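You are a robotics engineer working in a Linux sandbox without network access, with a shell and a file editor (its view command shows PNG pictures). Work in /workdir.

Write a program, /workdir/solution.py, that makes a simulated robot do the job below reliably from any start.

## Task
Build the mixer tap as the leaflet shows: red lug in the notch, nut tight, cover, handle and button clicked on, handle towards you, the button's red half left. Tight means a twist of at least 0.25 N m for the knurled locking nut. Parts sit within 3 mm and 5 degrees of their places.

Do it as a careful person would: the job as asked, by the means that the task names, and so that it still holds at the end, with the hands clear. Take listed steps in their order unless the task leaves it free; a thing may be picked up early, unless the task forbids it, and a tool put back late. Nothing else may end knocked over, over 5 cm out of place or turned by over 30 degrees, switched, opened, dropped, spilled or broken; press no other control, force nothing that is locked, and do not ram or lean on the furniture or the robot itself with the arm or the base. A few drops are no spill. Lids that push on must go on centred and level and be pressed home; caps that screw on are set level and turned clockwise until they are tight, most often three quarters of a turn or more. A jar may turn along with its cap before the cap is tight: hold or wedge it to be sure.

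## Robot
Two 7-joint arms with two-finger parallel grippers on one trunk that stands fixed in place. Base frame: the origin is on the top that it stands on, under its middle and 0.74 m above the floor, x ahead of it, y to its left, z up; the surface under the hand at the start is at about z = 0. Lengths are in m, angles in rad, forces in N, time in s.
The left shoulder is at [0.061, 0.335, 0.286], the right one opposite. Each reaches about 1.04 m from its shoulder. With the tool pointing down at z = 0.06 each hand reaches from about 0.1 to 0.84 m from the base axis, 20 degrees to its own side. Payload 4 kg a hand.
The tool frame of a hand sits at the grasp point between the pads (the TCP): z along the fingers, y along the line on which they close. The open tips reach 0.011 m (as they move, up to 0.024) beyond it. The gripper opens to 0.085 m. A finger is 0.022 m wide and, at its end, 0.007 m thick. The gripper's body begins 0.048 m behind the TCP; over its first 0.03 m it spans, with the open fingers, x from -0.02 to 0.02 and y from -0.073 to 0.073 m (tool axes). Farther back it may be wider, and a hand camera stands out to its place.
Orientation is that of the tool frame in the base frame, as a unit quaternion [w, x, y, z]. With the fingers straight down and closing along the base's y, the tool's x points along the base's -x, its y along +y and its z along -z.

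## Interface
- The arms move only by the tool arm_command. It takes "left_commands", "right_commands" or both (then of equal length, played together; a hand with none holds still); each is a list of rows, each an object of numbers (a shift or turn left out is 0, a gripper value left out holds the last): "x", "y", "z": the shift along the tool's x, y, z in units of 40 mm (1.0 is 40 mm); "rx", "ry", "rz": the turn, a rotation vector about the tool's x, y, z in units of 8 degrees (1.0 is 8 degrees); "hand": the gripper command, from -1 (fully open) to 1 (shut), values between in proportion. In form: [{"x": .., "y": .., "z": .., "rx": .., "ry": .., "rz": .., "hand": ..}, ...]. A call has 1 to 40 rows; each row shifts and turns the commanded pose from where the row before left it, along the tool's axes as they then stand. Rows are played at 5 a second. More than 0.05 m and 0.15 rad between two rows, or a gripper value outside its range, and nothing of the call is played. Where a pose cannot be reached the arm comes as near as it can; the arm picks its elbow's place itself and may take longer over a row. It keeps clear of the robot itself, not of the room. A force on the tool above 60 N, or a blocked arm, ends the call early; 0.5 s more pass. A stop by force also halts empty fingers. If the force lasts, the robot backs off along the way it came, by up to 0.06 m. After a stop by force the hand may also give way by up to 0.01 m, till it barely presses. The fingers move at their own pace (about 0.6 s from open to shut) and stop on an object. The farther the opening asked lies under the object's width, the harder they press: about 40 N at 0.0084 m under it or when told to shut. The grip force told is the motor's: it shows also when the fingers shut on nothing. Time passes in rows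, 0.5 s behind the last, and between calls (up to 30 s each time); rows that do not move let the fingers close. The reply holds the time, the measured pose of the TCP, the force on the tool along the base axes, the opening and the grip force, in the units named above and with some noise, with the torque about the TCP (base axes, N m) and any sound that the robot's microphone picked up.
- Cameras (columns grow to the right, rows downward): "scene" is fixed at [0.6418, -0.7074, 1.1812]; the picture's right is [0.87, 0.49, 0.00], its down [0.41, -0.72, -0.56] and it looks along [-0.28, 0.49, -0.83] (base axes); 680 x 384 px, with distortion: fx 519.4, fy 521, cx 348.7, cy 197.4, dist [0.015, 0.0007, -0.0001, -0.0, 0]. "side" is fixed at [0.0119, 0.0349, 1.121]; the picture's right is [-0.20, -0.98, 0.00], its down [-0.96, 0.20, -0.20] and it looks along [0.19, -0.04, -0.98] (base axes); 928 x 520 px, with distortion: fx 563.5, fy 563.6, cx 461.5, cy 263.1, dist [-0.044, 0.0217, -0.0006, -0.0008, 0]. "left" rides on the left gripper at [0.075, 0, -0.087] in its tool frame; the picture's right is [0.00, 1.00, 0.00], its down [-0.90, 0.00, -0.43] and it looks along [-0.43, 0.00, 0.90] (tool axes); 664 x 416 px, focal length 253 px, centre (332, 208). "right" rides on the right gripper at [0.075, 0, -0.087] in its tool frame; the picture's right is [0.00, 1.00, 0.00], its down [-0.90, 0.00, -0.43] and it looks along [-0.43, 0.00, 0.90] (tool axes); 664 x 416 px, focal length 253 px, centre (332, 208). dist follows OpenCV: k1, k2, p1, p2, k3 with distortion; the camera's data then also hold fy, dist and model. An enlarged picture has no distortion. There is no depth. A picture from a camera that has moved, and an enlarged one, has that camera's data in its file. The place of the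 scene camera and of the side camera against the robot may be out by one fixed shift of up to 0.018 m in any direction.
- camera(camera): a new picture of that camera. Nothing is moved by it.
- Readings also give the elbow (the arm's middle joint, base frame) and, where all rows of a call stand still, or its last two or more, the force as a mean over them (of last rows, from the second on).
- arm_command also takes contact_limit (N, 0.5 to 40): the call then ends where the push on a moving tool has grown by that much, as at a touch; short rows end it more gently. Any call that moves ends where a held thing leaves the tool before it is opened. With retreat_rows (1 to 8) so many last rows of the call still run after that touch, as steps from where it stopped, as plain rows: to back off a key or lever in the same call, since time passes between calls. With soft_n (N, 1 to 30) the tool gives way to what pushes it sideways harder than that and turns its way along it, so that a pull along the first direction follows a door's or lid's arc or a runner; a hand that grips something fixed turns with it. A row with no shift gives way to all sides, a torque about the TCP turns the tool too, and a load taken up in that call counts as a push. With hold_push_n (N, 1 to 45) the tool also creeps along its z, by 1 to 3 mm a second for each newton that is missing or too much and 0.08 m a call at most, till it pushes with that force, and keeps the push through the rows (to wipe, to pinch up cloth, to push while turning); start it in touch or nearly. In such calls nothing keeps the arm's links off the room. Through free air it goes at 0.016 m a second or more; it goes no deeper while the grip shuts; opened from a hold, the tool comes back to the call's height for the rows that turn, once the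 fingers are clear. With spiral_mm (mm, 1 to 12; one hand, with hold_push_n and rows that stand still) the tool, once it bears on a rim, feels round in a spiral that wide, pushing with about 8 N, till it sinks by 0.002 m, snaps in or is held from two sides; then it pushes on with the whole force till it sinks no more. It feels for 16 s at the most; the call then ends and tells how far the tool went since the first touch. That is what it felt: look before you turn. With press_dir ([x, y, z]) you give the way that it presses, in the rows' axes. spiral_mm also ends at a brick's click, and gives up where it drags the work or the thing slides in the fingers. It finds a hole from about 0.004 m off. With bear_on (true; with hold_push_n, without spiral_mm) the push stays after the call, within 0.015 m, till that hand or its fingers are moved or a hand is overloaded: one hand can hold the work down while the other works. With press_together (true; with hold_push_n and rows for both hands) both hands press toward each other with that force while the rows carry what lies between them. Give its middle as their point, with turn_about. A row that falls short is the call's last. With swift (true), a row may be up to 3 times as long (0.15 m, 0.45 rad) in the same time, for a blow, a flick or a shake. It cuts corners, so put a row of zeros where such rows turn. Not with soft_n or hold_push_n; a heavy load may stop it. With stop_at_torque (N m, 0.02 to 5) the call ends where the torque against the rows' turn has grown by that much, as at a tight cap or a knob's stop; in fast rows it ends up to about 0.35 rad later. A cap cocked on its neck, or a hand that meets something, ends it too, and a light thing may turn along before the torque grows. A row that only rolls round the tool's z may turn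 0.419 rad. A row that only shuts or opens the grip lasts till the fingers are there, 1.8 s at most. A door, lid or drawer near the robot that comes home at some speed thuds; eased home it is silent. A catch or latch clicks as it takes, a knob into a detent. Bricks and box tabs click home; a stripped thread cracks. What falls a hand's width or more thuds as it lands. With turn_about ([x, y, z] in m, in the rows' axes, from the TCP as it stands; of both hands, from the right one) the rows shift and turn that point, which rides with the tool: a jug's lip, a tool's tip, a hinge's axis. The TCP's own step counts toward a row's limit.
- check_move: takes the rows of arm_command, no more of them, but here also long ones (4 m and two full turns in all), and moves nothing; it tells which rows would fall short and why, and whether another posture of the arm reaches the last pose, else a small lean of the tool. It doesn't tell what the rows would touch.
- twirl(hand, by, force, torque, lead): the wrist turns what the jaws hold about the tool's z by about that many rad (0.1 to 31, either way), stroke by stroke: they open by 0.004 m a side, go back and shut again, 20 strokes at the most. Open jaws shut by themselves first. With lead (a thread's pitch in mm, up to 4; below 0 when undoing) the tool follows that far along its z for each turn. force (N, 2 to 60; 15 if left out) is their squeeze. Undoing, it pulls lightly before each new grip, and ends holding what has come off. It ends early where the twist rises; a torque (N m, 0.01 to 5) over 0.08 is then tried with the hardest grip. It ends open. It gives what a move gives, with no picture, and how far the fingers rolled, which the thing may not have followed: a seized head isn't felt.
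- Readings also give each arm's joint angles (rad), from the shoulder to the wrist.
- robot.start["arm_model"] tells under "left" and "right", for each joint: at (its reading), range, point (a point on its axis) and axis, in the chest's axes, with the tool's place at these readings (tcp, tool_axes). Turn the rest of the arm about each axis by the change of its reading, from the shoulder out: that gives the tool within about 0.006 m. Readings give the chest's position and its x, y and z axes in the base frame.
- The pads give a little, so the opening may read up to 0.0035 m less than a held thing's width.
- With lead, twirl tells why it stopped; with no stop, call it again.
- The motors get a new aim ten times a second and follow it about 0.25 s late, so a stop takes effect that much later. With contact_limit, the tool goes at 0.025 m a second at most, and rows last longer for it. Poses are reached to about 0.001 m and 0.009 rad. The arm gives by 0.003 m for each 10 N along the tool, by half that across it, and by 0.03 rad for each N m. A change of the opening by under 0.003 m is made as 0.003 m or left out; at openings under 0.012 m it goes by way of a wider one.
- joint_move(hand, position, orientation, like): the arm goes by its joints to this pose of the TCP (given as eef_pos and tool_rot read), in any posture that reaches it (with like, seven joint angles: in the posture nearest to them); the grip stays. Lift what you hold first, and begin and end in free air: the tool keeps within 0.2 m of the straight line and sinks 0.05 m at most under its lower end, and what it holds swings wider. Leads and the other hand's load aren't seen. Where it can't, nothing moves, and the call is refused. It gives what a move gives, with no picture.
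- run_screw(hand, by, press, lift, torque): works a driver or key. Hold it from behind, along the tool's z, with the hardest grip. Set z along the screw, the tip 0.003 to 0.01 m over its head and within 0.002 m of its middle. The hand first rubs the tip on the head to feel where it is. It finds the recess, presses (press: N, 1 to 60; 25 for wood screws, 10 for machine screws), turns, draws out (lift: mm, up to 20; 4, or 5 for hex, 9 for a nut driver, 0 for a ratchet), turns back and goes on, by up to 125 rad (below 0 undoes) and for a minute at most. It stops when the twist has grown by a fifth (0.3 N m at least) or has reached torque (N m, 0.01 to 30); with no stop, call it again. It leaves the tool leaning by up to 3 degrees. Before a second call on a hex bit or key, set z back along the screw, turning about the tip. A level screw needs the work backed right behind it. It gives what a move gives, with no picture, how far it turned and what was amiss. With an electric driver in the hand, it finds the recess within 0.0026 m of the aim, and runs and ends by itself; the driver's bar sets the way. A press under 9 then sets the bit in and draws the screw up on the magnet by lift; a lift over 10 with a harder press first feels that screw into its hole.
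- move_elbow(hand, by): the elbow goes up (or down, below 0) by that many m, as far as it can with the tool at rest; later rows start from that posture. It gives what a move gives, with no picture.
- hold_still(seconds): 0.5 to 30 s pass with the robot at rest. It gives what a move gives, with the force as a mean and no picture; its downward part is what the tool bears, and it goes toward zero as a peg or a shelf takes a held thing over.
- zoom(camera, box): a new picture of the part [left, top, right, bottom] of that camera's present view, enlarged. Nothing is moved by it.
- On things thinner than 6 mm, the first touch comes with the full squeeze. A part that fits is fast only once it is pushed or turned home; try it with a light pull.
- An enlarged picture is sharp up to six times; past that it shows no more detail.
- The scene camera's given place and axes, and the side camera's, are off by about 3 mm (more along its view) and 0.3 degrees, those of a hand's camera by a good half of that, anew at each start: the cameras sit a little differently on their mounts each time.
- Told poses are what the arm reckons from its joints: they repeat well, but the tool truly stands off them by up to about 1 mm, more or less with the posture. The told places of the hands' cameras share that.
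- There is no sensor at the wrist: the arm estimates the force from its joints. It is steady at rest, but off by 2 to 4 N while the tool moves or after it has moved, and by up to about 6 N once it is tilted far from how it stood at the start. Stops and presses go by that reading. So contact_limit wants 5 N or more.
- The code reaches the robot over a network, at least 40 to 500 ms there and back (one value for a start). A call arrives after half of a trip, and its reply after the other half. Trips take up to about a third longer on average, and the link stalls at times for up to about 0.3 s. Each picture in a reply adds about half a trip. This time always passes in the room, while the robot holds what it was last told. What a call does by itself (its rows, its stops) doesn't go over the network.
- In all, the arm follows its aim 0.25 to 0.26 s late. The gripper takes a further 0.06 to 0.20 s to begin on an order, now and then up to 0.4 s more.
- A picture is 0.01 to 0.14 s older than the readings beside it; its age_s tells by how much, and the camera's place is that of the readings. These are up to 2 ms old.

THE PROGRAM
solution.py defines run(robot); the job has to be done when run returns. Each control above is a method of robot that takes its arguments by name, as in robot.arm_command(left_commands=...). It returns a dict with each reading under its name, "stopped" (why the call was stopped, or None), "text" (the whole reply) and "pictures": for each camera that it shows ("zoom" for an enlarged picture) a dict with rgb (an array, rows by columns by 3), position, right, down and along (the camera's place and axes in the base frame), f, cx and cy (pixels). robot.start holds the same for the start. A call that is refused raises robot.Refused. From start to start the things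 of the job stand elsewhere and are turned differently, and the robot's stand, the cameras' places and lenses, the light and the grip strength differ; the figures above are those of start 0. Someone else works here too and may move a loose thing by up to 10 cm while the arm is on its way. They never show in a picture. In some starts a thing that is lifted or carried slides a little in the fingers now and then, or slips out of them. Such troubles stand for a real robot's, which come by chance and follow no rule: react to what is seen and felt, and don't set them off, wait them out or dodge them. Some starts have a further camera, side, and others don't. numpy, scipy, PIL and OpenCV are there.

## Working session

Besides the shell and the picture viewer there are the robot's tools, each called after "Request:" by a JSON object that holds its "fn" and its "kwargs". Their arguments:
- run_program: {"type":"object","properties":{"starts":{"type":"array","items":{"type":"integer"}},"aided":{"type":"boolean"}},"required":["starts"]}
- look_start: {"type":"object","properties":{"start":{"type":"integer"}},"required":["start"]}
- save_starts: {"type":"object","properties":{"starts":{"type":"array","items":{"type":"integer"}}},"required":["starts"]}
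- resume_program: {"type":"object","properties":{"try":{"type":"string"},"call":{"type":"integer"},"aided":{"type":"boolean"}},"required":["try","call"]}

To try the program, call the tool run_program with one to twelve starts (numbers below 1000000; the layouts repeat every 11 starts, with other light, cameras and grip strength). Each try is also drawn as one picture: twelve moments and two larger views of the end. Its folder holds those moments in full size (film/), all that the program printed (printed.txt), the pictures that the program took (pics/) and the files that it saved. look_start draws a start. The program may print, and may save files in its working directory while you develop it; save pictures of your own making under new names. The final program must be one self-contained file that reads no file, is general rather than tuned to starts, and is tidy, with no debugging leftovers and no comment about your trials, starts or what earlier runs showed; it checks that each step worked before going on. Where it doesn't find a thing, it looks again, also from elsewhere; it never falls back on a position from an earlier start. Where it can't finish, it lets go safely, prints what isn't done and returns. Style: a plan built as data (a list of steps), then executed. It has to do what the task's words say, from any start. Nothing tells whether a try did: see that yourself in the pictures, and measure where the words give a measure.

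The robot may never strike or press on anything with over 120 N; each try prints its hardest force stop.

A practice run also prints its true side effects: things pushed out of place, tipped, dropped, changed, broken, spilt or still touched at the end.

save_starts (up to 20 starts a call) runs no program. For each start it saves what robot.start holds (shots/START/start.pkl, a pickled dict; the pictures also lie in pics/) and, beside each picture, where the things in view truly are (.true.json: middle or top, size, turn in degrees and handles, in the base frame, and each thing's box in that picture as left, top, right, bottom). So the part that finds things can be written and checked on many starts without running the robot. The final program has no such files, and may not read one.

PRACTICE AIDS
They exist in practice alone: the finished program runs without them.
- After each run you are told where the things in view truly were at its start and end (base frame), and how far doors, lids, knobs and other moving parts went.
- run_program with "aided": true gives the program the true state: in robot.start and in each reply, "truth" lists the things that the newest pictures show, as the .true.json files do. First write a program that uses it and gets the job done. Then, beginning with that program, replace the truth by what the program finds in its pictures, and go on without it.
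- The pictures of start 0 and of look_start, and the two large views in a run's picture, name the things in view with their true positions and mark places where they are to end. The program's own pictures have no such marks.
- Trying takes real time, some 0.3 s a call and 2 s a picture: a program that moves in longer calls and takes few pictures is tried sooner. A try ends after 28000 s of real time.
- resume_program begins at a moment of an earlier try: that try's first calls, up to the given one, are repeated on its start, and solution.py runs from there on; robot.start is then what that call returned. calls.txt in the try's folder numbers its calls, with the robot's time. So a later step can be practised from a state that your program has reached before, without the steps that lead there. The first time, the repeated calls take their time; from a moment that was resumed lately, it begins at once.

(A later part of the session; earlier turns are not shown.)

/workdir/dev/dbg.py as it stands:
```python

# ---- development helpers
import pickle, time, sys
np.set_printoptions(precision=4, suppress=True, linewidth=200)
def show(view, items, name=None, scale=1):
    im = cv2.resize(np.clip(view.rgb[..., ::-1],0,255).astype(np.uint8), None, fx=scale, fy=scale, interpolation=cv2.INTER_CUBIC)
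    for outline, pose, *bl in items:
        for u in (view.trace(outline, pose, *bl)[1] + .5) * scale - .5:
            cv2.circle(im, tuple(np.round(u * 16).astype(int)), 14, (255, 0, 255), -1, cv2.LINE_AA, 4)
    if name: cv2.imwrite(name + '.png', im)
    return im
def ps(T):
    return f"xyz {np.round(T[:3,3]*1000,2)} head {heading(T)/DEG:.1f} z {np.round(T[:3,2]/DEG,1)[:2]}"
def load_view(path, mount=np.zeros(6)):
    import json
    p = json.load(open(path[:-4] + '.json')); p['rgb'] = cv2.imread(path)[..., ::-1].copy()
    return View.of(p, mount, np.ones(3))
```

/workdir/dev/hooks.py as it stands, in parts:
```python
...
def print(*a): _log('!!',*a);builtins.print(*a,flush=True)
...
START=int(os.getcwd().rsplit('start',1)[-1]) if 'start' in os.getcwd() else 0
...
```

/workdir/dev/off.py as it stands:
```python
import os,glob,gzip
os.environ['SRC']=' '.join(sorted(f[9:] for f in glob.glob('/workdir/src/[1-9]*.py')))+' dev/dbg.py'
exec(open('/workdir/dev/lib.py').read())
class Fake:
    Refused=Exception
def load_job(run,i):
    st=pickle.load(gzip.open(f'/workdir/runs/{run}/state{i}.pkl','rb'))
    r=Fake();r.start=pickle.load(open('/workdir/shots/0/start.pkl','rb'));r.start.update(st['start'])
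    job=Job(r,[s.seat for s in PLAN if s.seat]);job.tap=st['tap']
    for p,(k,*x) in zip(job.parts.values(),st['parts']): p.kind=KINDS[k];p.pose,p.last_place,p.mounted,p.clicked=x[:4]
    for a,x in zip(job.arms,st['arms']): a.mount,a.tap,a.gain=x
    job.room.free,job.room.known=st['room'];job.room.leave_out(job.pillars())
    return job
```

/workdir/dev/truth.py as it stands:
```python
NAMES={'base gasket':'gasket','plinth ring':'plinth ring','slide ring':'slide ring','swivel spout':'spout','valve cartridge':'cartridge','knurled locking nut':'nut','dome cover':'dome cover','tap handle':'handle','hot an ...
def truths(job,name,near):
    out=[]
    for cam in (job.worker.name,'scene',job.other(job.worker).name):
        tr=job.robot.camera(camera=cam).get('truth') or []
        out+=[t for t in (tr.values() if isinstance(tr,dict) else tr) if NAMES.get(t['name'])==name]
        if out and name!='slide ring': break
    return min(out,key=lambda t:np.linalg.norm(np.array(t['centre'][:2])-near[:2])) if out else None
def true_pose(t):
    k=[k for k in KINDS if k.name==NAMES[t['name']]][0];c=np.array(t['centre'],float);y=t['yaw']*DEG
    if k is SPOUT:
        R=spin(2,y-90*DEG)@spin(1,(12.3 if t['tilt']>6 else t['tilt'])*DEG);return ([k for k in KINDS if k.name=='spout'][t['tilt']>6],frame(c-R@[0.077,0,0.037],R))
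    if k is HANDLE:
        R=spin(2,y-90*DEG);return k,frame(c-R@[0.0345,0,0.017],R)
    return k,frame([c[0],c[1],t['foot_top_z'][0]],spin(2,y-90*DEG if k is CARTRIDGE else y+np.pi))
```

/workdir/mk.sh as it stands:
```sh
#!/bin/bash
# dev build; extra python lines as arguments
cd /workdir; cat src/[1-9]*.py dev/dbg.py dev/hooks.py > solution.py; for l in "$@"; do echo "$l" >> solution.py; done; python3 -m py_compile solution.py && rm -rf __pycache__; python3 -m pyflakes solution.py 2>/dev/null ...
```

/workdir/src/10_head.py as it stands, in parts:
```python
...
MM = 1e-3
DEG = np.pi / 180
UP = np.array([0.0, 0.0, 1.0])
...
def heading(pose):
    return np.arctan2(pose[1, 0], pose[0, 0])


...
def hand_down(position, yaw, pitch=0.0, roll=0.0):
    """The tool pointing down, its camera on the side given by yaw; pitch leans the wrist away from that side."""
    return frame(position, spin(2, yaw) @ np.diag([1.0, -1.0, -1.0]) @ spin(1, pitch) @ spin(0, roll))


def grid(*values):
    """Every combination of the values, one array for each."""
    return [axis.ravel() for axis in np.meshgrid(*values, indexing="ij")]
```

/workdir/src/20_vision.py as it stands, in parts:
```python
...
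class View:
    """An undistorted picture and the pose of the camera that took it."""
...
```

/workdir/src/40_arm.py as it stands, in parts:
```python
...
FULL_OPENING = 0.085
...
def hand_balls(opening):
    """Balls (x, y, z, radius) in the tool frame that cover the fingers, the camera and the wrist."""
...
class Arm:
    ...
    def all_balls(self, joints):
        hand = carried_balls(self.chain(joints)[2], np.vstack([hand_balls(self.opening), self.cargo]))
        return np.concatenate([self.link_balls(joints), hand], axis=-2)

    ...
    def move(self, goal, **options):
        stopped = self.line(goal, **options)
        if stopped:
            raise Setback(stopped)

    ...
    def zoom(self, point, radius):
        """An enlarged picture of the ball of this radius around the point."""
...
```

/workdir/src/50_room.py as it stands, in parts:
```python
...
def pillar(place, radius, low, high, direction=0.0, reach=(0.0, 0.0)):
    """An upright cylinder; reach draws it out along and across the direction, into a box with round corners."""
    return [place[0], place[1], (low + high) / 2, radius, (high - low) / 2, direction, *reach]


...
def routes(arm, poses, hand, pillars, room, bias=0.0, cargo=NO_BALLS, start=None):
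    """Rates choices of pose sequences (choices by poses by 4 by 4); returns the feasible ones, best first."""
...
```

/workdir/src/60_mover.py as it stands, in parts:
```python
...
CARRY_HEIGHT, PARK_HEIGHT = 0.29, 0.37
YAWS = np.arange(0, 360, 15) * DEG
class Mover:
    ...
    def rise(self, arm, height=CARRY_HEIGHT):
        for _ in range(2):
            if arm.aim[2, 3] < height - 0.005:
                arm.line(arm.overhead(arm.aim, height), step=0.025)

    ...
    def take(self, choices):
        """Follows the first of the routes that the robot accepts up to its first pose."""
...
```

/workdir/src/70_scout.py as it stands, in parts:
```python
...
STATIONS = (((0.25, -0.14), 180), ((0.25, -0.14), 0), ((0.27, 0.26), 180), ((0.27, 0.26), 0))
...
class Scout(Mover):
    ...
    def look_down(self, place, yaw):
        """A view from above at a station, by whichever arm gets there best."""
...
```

Request:
{"fn": "run_program", "kwargs": {"starts": [1,2,4], "aided": true}}

```text
start 1: the program ran to its end; ended at 554 s after 368 calls; force stops 0; side effects: none; picture: runs/048_start1/film.png
truly, at the start (base frame, m): base gasket middle [0.168, 0.331, 0.016], turned -85.0 degrees; plinth ring middle [0.076, 0.201, 0.007], turned -134.0 degrees; slide ring middle [0.175, 0.245, 0.016], turned -85.0 degrees; swivel spout middle [0.372, -0.063, 0.025], turned -178.0 degrees; slide ring middle [0.183, 0.16, 0.016], turned -85.0 degrees; valve cartridge middle [0.252, 0.268, 0.036], turned -156.0 degrees; knurled locking nut middle [0.305, 0.115, 0.008], turned -144.0 degrees; dome cover middle [0.295, -0.397, 0.012], turned -138.0 degrees; tap handle middle [0.18, -0.289, 0.017], turned 110.0 degrees; hot and cold button middle [0.416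, -0.338, 0.006], turned -84.0 degrees; tap carton middle [0.58, 0.42, 0.035], turned -86.0 degrees; mixer tap leaflet middle [0.543, -0.056, 0.133], turned -98.0 degrees
truly, at the end (base frame, m): base gasket middle [0.225, 0.062, 0.004], turned -162.0 degrees; plinth ring middle [0.132, 0.121, 0.007], turned 151.0 degrees; slide ring middle [0.182, 0.246, 0.016], turned -82.0 degrees; swivel spout middle [0.29, -0.042, 0.025], turned -174.0 degrees; slide ring middle [0.194, 0.16, 0.016], turned -82.0 degrees; valve cartridge middle [0.289, 0.279, 0.016], turned 129.0 degrees; knurled locking nut middle [0.249, 0.124, 0.008], turned 169.0 degrees; dome cover middle [0.245, -0.332, 0.012], turned 147.0 degrees; tap handle middle [0.067, -0.163, 0.014], turned 156.0 degrees; hot and cold button middle [0.265, -0.119, 0.039], turned -88.0 degrees; ring rest middle [0.182, 0.246, 0.007], turned -82.0 degrees; mixer tap leaflet middle [0.543, -0.056, 0.133], turned -98.0 degrees; prop block middle [0.175, -0.373, 0.017], turned -90.0 degrees
cartridge from z 85 tilt 90 z 0.016 moved 51.0 BAD [0.289, 0.279, 0.016] call 47
spout from z 102 tilt 13 z 0.025 moved 15.0 ok
spout from z 96 tilt 13 z 0.025 moved 3.0 ok
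spout from z 101 tilt 13 z 0.025 moved 23.0 ok
spout from z 93 tilt 13 z 0.025 moved 4.0 ok
spout from z 104 tilt 13 z 0.025 moved 13.0 ok
spout from z 108 tilt 13 z 0.025 moved 34.0 ok
handle from z 125 tilt 0 z 0.017 moved 30.0 ok
handle from z 129 tilt 161 z 0.014 moved 98.0 BAD [0.067, -0.163, 0.014] call 188
button from z 163 tilt 100 z 0.039 moved 8.0 BAD [0.265, -0.119, 0.039] call 206
dome cover from z 85 tilt 0 z 0.012 moved 68.0 ok
dome cover from z 85 tilt 0 z 0.012 moved 49.0 ok
dome cover from z 85 tilt 0 z 0.012 moved 67.0 ok
dome cover from z 116 tilt 0 z 0.012 moved 5.0 ok
dome cover from z 136 tilt 180 z 0.012 moved 192.0 BAD [0.245, -0.332, 0.012] call 296
nut from z 124 tilt 180 z 0.008 moved 68.0 BAD [0.249, 0.124, 0.008] call 314
plinth ring from z 111 tilt 0 z 0.007 moved 2.0 ok
plinth ring from z 125 tilt 180 z 0.007 moved 90.0 BAD [0.132, 0.121, 0.007] call 350
gasket from z 123 tilt 177 z 0.004 moved 31.0 BAD [0.225, 0.062, 0.004] call 368

start 2: the program ran to its end; ended at 585 s after 519 calls; force stops 0; side effects: none; picture: runs/048_start2/film.png
truly, at the start (base frame, m): base gasket middle [0.238, 0.341, 0.016], turned -94.0 degrees; plinth ring middle [0.321, 0.293, 0.007], turned -143.0 degrees; slide ring middle [0.231, 0.255, 0.016], turned -94.0 degrees; swivel spout middle [0.105, -0.189, 0.025], turned -103.0 degrees; slide ring middle [0.225, 0.17, 0.016], turned -94.0 degrees; valve cartridge middle [0.136, -0.012, 0.036], turned -70.0 degrees; knurled locking nut middle [0.013, 0.151, 0.008], turned -5.0 degrees; dome cover middle [0.329, -0.289, 0.012], turned 167.0 degrees; tap handle middle [0.337, -0.177, 0.017], turned 97.0 degrees; hot and cold button middle [0.4, -0.307, 0.006], turned 163.0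 degrees; mixer tap leaflet middle [0.518, 0.094, 0.133], turned -85.0 degrees; tap carton middle [0.63, 0.47, 0.035], turned -86.0 degrees; ring rest middle [0.231, 0.255, 0.007], turned -94.0 degrees
truly, at the end (base frame, m): base gasket middle [0.234, 0.334, 0.016], turned -108.0 degrees; plinth ring middle [0.278, 0.167, 0.007], turned 175.0 degrees; slide ring middle [0.224, 0.254, 0.016], turned -98.0 degrees; swivel spout middle [0.142, -0.108, 0.025], turned -112.0 degrees; slide ring middle [0.212, 0.172, 0.016], turned -94.0 degrees; valve cartridge middle [0.106, 0.038, 0.015], turned -163.0 degrees; knurled locking nut middle [0.136, 0.048, 0.022], turned -84.0 degrees; dome cover middle [0.284, -0.151, 0.028], turned 160.0 degrees; tap handle middle [0.251, -0.165, 0.015], turned -95.0 degrees; hot and cold button middle [0.297, -0.09, 0.006], turned -92.0 degrees; ring rest middle [0.226, 0.255, 0.007], turned -97.0 degrees; mixer tap leaflet middle [0.518, 0.094, 0.133], turned -85.0 degrees
cartridge from z 116 tilt 0 z 0.036 moved 1.0 ok
cartridge the part slipped out of the fingers
cartridge from z 116 tilt 90 z 0.016 moved 52.0 BAD [0.127, 0.044, 0.016] call 86
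spout from z 85 tilt 13 z 0.025 moved 3.0 ok
spout from z 86 tilt 13 z 0.025 moved 2.0 ok
spout from z 111 tilt 13 z 0.025 moved 3.0 ok
spout from z 113 tilt 13 z 0.025 moved 1.0 ok
spout from z 114 tilt 13 z 0.025 moved 2.0 ok
spout from z 115 tilt 13 z 0.025 moved 17.0 ok
handle from z 125 tilt 90 z 0.015 moved 35.0 BAD [0.252, -0.165, 0.015] call 213
button from z 85 tilt 0 z 0.006 moved 4.0 ok
button from z 132 tilt 0 z 0.006 moved 6.0 ok
button from z 135 tilt 0 z 0.006 moved 4.0 ok
button from z 134 tilt 0 z 0.006 moved 4.0 ok
button from z 153 tilt 0 z 0.006 moved 3.0 ok
button from z 161 tilt 0 z 0.006 moved 3.0 ok
dome cover from z 86 tilt 0 z 0.012 moved 13.0 ok
dome cover from z 132 tilt 109 z 0.028 moved 45.0 BAD [0.284, -0.151, 0.028] call 356
nut from z 85 tilt 0 z 0.008 moved 2.0 ok
nut from z 135 tilt 0 z 0.008 moved 48.0 ok
nut from z 142 tilt 40 z 0.022 moved 55.0 BAD [0.136, 0.048, 0.022] call 431
plinth ring from z 101 tilt 0 z 0.007 moved 2.0 ok
plinth ring from z 109 tilt 0 z 0.007 moved 2.0 ok
plinth ring from z 109 tilt 0 z 0.007 moved 2.0 ok
plinth ring from z 124 tilt 180 z 0.007 moved 71.0 BAD [0.278, 0.167, 0.007] call 501
gasket from z 85 tilt 0 z 0.016 moved 5.0 BAD [0.234, 0.334, 0.016] call 519

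start 4: the program ran to its end; ended at 478 s after 327 calls; force stops 0; side effects: none; picture: runs/048_start4/film.png
truly, at the start (base frame, m): base gasket middle [0.201, 0.278, 0.016], turned -93.0 degrees; plinth ring middle [-0.029, 0.094, 0.007], turned -91.0 degrees; slide ring middle [0.195, 0.192, 0.016], turned -93.0 degrees; swivel spout middle [0.263, -0.058, 0.037], turned -156.0 degrees; slide ring middle [0.19, 0.106, 0.016], turned -93.0 degrees; valve cartridge middle [0.248, 0.391, 0.036], turned 154.0 degrees; knurled locking nut middle [0.403, 0.224, 0.008], turned 101.0 degrees; dome cover middle [0.354, -0.421, 0.012], turned 2.0 degrees; tap handle middle [0.21, -0.241, 0.017], turned 87.0 degrees; hot and cold button middle [0.285, -0.325, 0.006], turned -10.0 degrees; mixer tap leaflet middle [0.51, -0.047, 0.133], turned -86.0 degrees; tap carton middle [0.58, 0.42, 0.035], turned -86.0 degrees; ring rest middle [0.195, 0.192, 0.007], turned -93.0 degrees
truly, at the end (base frame, m): base gasket middle [0.202, 0.205, 0.021], turned -106.0 degrees; plinth ring middle [0.158, 0.218, 0.009], turned 82.0 degrees; slide ring middle [0.201, 0.176, 0.016], turned -104.0 degrees; swivel spout middle [0.298, -0.041, 0.025], turned -177.0 degrees; slide ring middle [0.194, 0.106, 0.016], turned -95.0 degrees; valve cartridge middle [0.286, 0.186, 0.018], turned -95.0 degrees; knurled locking nut middle [0.36, 0.024, 0.025], turned 137.0 degrees; dome cover middle [0.287, -0.214, 0.015], turned 24.0 degrees; tap handle middle [0.235, -0.172, 0.014], turned -104.0 degrees; hot and cold button middle [0.22, -0.257, 0.006], turned -102.0 degrees; ring rest middle [0.202, 0.191, 0.007], turned -95.0 degrees; mixer tap leaflet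 middle [0.51, -0.047, 0.133], turned -86.0 degrees
cartridge from z 85 tilt 90 z 0.018 moved 62.0 BAD [0.286, 0.186, 0.018] call 47
spout from z 116 tilt 2 z 0.036 moved 5.0 ok
spout from z 116 tilt 2 z 0.036 moved 4.0 ok
spout from z 115 tilt 2 z 0.036 moved 4.0 ok
spout from z 115 tilt 2 z 0.036 moved 6.0 ok
spout from z 116 tilt 13 z 0.025 moved 14.0 ok
spout from z 117 tilt 13 z 0.025 moved 6.0 ok
handle from z 90 tilt 176 z 0.014 moved 108.0 BAD [0.235, -0.174, 0.014] call 169
button from z 85 tilt 0 z 0.006 moved 2.0 ok
button from z 91 tilt 180 z 0.006 moved 44.0 BAD [0.22, -0.257, 0.006] call 204
dome cover from z 93 tilt 0 z 0.012 moved 1.0 ok
dome cover from z 91 tilt 0 z 0.012 moved 4.0 ok
dome cover from z 105 tilt 169 z 0.015 moved 27.0 BAD [0.287, -0.214, 0.015] call 257
nut from z 96 tilt 0 z 0.008 moved 10.0 ok
nut from z 142 tilt 90 z 0.025 moved 93.0 BAD [0.36, 0.024, 0.025] call 291
plinth ring from z 125 tilt 159 z 0.015 moved 206.0 BAD [0.159, 0.217, 0.015] call 309
gasket from z 85 tilt 0 z 0.021 moved 6.0 BAD [0.202, 0.205, 0.021] call 327
```

```bash
cd /workdir; cat > dev/w2.py <<'EOF'
import gzip
RESUME=(f'runs/048_start{START}',2);STOP=3
def pack(v): return (np.clip(v.rgb,0,255).astype(np.uint8),v.pose,v.f,v.centre)
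def TWEAK(job):
    data=dict(stations=[],close=[]);seen={}
    for arm in job.arms: job.rise(arm)
    for st in STATIONS:
        v=job.look_down(*st);data['stations'].append((pack(v),[a.all_balls(a.joints) for a in job.arms]))
        tr=job.robot.camera(camera=job.worker.name)['truth']
        for t in (tr.values() if isinstance(tr,dict) else tr):
            if t['name'] in NAMES: seen[(t['name'],round(t['centre'][1],2))]=t
    for t in seen.values():
        name=NAMES[t['name']];c=np.array(t['centre'])
        if name=='spout' or (t['tilt']<2 and name not in('gasket',)): continue
        print(t)
        hs,ys=grid((0.1,0.13,0.17,0.21),YAWS)
        poses=np.array([[hand_down(c*[1,1,0]+UP*z,y+d*DEG) for z,d in((CARRY_HEIGHT,0),(h,0),(h,100),(h,200))] for h,y in zip(hs,ys)])
        tap=[pillar(job.tap[:3,3],0.03,0,0.125),pillar(job.tap[:3, 3], 3 * MM, 0, 0.03, heading(job.tap), (0.052, 0.072))]
        try: route=job.take(r for arm in job.arms for r in routes(arm,poses,hand_balls(FULL_OPENING),np.vstack([job.frame_parts,*tap]),job.room,8*hs))
        except Setback as e: print(e);continue
        views=[]
        for p in route.poses[1:]:
            route.arm.move(p);views.append(pack(route.arm.zoom(c,0.085 if name=='handle' else 0.06)))
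        data['close'].append((name,t,views))
    data['truth']=list(seen.values())
    pickle.dump(data,gzip.open('odd.pkl','wb',1));raise SystemExit
EOF
./mk.sh "$(cat dev/truth.py dev/w2.py)"; tail -2 runs/048_start1/calls.txt runs/048_start2/calls.txt runs/048_start4/calls.txt 2>/dev/null | cut -c1-200; for s in 1 2 4; do tail -n 1 runs/048_start$s/calls.txt | cut -c1-100; done
```

```text
368 554.1 s camera
519 585.2 s camera
327 477.4 s camera
```

Request:
{"fn": "resume_program", "kwargs": {"try": "048_start1", "call": 368, "aided": true}}

```text
start 1: the program ran to its end; ended at 783 s after 120 calls; force stops 0; side effects: none; picture: runs/049_start1/film.png
truly, at the start (base frame, m): base gasket middle [0.168, 0.331, 0.016], turned -85.0 degrees; plinth ring middle [0.076, 0.201, 0.007], turned -134.0 degrees; slide ring middle [0.175, 0.245, 0.016], turned -85.0 degrees; swivel spout middle [0.372, -0.063, 0.025], turned -178.0 degrees; slide ring middle [0.183, 0.16, 0.016], turned -85.0 degrees; valve cartridge middle [0.252, 0.268, 0.036], turned -156.0 degrees; knurled locking nut middle [0.305, 0.115, 0.008], turned -144.0 degrees; dome cover middle [0.295, -0.397, 0.012], turned -138.0 degrees; tap handle middle [0.18, -0.289, 0.017], turned 110.0 degrees; hot and cold button middle [0.416, -0.338, 0.006], turned -84.0 degrees; tap carton middle [0.58, 0.42, 0.035], turned -86.0 degrees; mixer tap leaflet middle [0.543, -0.056, 0.133], turned -98.0 degrees
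truly, at the end (base frame, m): base gasket middle [0.225, 0.062, 0.004], turned -162.0 degrees; plinth ring middle [0.132, 0.121, 0.007], turned 151.0 degrees; slide ring middle [0.182, 0.246, 0.016], turned -82.0 degrees; swivel spout middle [0.29, -0.042, 0.025], turned -174.0 degrees; slide ring middle [0.194, 0.16, 0.016], turned -82.0 degrees; valve cartridge middle [0.289, 0.279, 0.016], turned 129.0 degrees; knurled locking nut middle [0.249, 0.124, 0.008], turned 169.0 degrees; dome cover middle [0.245, -0.332, 0.012], turned 147.0 degrees; tap handle middle [0.067, -0.163, 0.014], turned 156.0 degrees; hot and cold button middle [0.265, -0.119, 0.039], turned -88.0 degrees; mixer tap leaflet middle [0.543, -0.056, 0.133], turned -98.0 degrees; prop block middle [0.175, -0.373, 0.017], turned -90.0 degrees; ring rest middle [0.182, 0.246, 0.007], turned -82.0 degrees
{'name': 'base gasket', 'centre': [0.225, 0.062, 0.004], 'size': [0.054, 0.054, 0.004], 'yaw': -162.0, 'tilt': 177, 'foot_top_z': [-0.001, 0.008]}
{'name': 'plinth ring', 'centre': [0.132, 0.121, 0.007], 'size': [0.056, 0.056, 0.013], 'yaw': 151.0, 'tilt': 180, 'foot_top_z': [0.0, 0.013]}
{'name': 'valve cartridge', 'centre': [0.289, 0.279, 0.016], 'size': [0.033, 0.036, 0.072], 'yaw': 129.0, 'tilt': 90, 'foot_top_z': [-0.005, 0.037]}
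{'name': 'knurled locking nut', 'centre': [0.249, 0.124, 0.008], 'size': [0.048, 0.048, 0.015], 'yaw': 169.0, 'tilt': 180, 'foot_top_z': [0.0, 0.015]}
{'name': 'dome cover', 'centre': [0.245, -0.332, 0.012], 'size': [0.055, 0.055, 0.024], 'yaw': 147.0, 'tilt': 180, 'foot_top_z': [0.0, 0.025]}
{'name': 'tap handle', 'centre': [0.067, -0.163, 0.014], 'size': [0.04, 0.109, 0.034], 'yaw': 156.0, 'tilt': 161, 'foot_top_z': [-0.012, 0.041]}
{'name': 'hot and cold button', 'centre': [0.265, -0.119, 0.039], 'size': [0.02, 0.02, 0.011], 'yaw': -88.0, 'tilt': 101, 'foot_top_z': [0.028, 0.05]}
```

Request:
{"fn": "resume_program", "kwargs": {"try": "048_start2", "call": 519, "aided": true}}

```text
start 2: the program ran to its end; ended at 748 s after 110 calls; force stops 0; side effects: none; picture: runs/050_start2/film.png
truly, at the start (base frame, m): base gasket middle [0.238, 0.341, 0.016], turned -94.0 degrees; plinth ring middle [0.321, 0.293, 0.007], turned -143.0 degrees; slide ring middle [0.231, 0.255, 0.016], turned -94.0 degrees; swivel spout middle [0.105, -0.189, 0.025], turned -103.0 degrees; slide ring middle [0.225, 0.17, 0.016], turned -94.0 degrees; valve cartridge middle [0.136, -0.012, 0.036], turned -70.0 degrees; knurled locking nut middle [0.013, 0.151, 0.008], turned -5.0 degrees; dome cover middle [0.329, -0.289, 0.012], turned 167.0 degrees; tap handle middle [0.337, -0.177, 0.017], turned 97.0 degrees; hot and cold button middle [0.4, -0.307, 0.006], turned 163.0 degrees; mixer tap leaflet middle [0.518, 0.094, 0.133], turned -85.0 degrees; tap carton middle [0.63, 0.47, 0.035], turned -86.0 degrees; ring rest middle [0.231, 0.255, 0.007], turned -94.0 degrees
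truly, at the end (base frame, m): base gasket middle [0.234, 0.334, 0.016], turned -108.0 degrees; plinth ring middle [0.278, 0.167, 0.007], turned 175.0 degrees; slide ring middle [0.224, 0.254, 0.016], turned -98.0 degrees; swivel spout middle [0.142, -0.108, 0.025], turned -112.0 degrees; slide ring middle [0.212, 0.172, 0.016], turned -94.0 degrees; valve cartridge middle [0.106, 0.038, 0.015], turned -163.0 degrees; knurled locking nut middle [0.136, 0.048, 0.022], turned -84.0 degrees; dome cover middle [0.284, -0.151, 0.028], turned 160.0 degrees; tap handle middle [0.251, -0.165, 0.015], turned -95.0 degrees; hot and cold button middle [0.297, -0.09, 0.006], turned -92.0 degrees; prop block middle [0.225, -0.323, 0.017], turned -90.0 degrees; mixer tap leaflet middle [0.518, 0.094, 0.133], turned -85.0 degrees; ring rest middle [0.226, 0.255, 0.007], turned -97.0 degrees
{'name': 'base gasket', 'centre': [0.234, 0.334, 0.016], 'size': [0.054, 0.054, 0.004], 'yaw': -108.0, 'tilt': 0, 'foot_top_z': [0.014, 0.018]}
{'name': 'plinth ring', 'centre': [0.278, 0.167, 0.007], 'size': [0.056, 0.056, 0.013], 'yaw': 175.0, 'tilt': 180, 'foot_top_z': [0.0, 0.013]}
{'name': 'valve cartridge', 'centre': [0.106, 0.038, 0.015], 'size': [0.033, 0.036, 0.072], 'yaw': -163.0, 'tilt': 90, 'foot_top_z': [-0.009, 0.04]}
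{'name': 'knurled locking nut', 'centre': [0.136, 0.048, 0.022], 'size': [0.048, 0.048, 0.015], 'yaw': -84.0, 'tilt': 40, 'foot_top_z': [-0.003, 0.047]}
{'name': 'dome cover', 'centre': [0.284, -0.151, 0.028], 'size': [0.055, 0.055, 0.024], 'yaw': 160.0, 'tilt': 109, 'foot_top_z': [-0.006, 0.061]}
{'name': 'tap handle', 'centre': [0.251, -0.165, 0.015], 'size': [0.04, 0.109, 0.034], 'yaw': -95.0, 'tilt': 90, 'foot_top_z': [-0.012, 0.042]}
```

Request:
{"fn": "resume_program", "kwargs": {"try": "048_start4", "call": 327, "aided": true}}

```text
start 4: the program ran to its end; ended at 744 s after 151 calls; force stops 0; side effects: none; picture: runs/051_start4/film.png
truly, at the start (base frame, m): base gasket middle [0.201, 0.278, 0.016], turned -93.0 degrees; plinth ring middle [-0.029, 0.094, 0.007], turned -91.0 degrees; slide ring middle [0.195, 0.192, 0.016], turned -93.0 degrees; swivel spout middle [0.263, -0.058, 0.037], turned -156.0 degrees; slide ring middle [0.19, 0.106, 0.016], turned -93.0 degrees; valve cartridge middle [0.248, 0.391, 0.036], turned 154.0 degrees; knurled locking nut middle [0.403, 0.224, 0.008], turned 101.0 degrees; dome cover middle [0.354, -0.421, 0.012], turned 2.0 degrees; tap handle middle [0.21, -0.241, 0.017], turned 87.0 degrees; hot and cold button middle [0.285, -0.325, 0.006], turned -10.0 degrees; mixer tap leaflet middle [0.51, -0.047, 0.133], turned -86.0 degrees; tap carton middle [0.58, 0.42, 0.035], turned -86.0 degrees; ring rest middle [0.195, 0.192, 0.007], turned -93.0 degrees
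truly, at the end (base frame, m): base gasket middle [0.202, 0.205, 0.021], turned -106.0 degrees; plinth ring middle [0.158, 0.218, 0.009], turned 82.0 degrees; slide ring middle [0.201, 0.176, 0.016], turned -104.0 degrees; swivel spout middle [0.298, -0.041, 0.025], turned -177.0 degrees; slide ring middle [0.194, 0.106, 0.016], turned -95.0 degrees; valve cartridge middle [0.286, 0.186, 0.018], turned -95.0 degrees; knurled locking nut middle [0.36, 0.024, 0.025], turned 137.0 degrees; dome cover middle [0.287, -0.214, 0.015], turned 24.0 degrees; tap handle middle [0.235, -0.172, 0.014], turned -104.0 degrees; hot and cold button middle [0.22, -0.257, 0.006], turned -102.0 degrees; prop block middle [0.175, -0.373, 0.017], turned -90.0 degrees; mixer tap leaflet middle [0.51, -0.047, 0.133], turned -86.0 degrees
{'name': 'base gasket', 'centre': [0.202, 0.205, 0.021], 'size': [0.054, 0.054, 0.004], 'yaw': -106.0, 'tilt': 0, 'foot_top_z': [0.018, 0.023]}
{'name': 'plinth ring', 'centre': [0.158, 0.218, 0.009], 'size': [0.056, 0.056, 0.013], 'yaw': 82.0, 'tilt': 174, 'foot_top_z': [0.0, 0.019]}
{'name': 'valve cartridge', 'centre': [0.286, 0.186, 0.018], 'size': [0.033, 0.036, 0.072], 'yaw': -95.0, 'tilt': 90, 'foot_top_z': [-0.002, 0.038]}
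{'name': 'knurled locking nut', 'centre': [0.36, 0.024, 0.025], 'size': [0.048, 0.048, 0.015], 'yaw': 137.0, 'tilt': 90, 'foot_top_z': [-0.007, 0.057]}
{'name': 'dome cover', 'centre': [0.287, -0.214, 0.015], 'size': [0.055, 0.055, 0.024], 'yaw': 24.0, 'tilt': 169, 'foot_top_z': [-0.003, 0.033]}
{'name': 'tap handle', 'centre': [0.235, -0.172, 0.014], 'size': [0.04, 0.109, 0.034], 'yaw': -104.0, 'tilt': 176, 'foot_top_z': [-0.007, 0.034]}
{'name': 'hot and cold button', 'centre': [0.22, -0.257, 0.006], 'size': [0.02, 0.02, 0.011], 'yaw': -102.0, 'tilt': 180, 'foot_top_z': [0.0, 0.011]}
```

```bash
cd /workdir; cat > dev/odd.py <<'EOF'
exec(open('/workdir/dev/off.py').read())
def unpack(p): return View(p[0].astype(np.float32),*p[1:])
ODD=[pickle.load(gzip.open(f,'rb')) for f in sorted(glob.glob('/workdir/runs/*/odd.pkl'))]
CLOSE=[(n,t,[unpack(v) for v in vs]) for d in ODD for n,t,vs in d['close']]
def sheet(ims,cols,name,size=(300,300)):
    ims=[cv2.resize(i,size,interpolation=cv2.INTER_AREA) for i in ims];ims+=[ims[0]*0]*(-len(ims)%cols)
    cv2.imwrite(name,np.vstack([np.hstack(ims[i:i+cols]) for i in range(0,len(ims),cols)]))
def sq(im,f=1.0):
    h,w=im.shape[:2];s=int(h*f/2);return im[h//2-s:h//2+s,w//2-s:w//2+s]
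EOF
python3 - <<'EOF'
exec(open('dev/odd.py').read())
print([(i,c[0],c[1]['tilt'],c[2][0].size) for i,c in enumerate(CLOSE)])
ims=[]
for n,t,vs in CLOSE:
    ims+=[sq(show(v,[]),0.45 if n=='button' else 0.9) for v in vs[:2]]
sheet(ims[:20],5,'my/odd1.png');sheet(ims[20:],5,'my/odd2.png')
EOF
```

```text
[(0, 'gasket', 177, array([664, 416])), (1, 'plinth ring', 180, array([664, 416])), (2, 'cartridge', 90, array([664, 416])), (3, 'nut', 180, array([664, 416])), (4, 'dome cover', 180, array([664, 416])), (5, 'handle', 161, array([664, 416])), (6, 'button', 101, array([664, 416])), (7, 'gasket', 0, array([664, 416])), (8, 'plinth ring', 180, array([664, 416])), (9, 'cartridge', 90, array([664, 416])), (10, 'nut', 40, array([664, 416])), (11, 'dome cover', 109, array([664, 416])), (12, 'handle', 90, array([664, 416])), (13, 'gasket', 0, array([664, 416])), (14, 'plinth ring', 174, array([664, 416])), (15, 'cartridge', 90, array([664, 416])), (16, 'nut', 90, array([664, 416])), (17, 'dome cover', 169, array([664, 416])), (18, 'handle', 176, array([664, 416])), (19, 'button', 180, array([664, 416]))]
```

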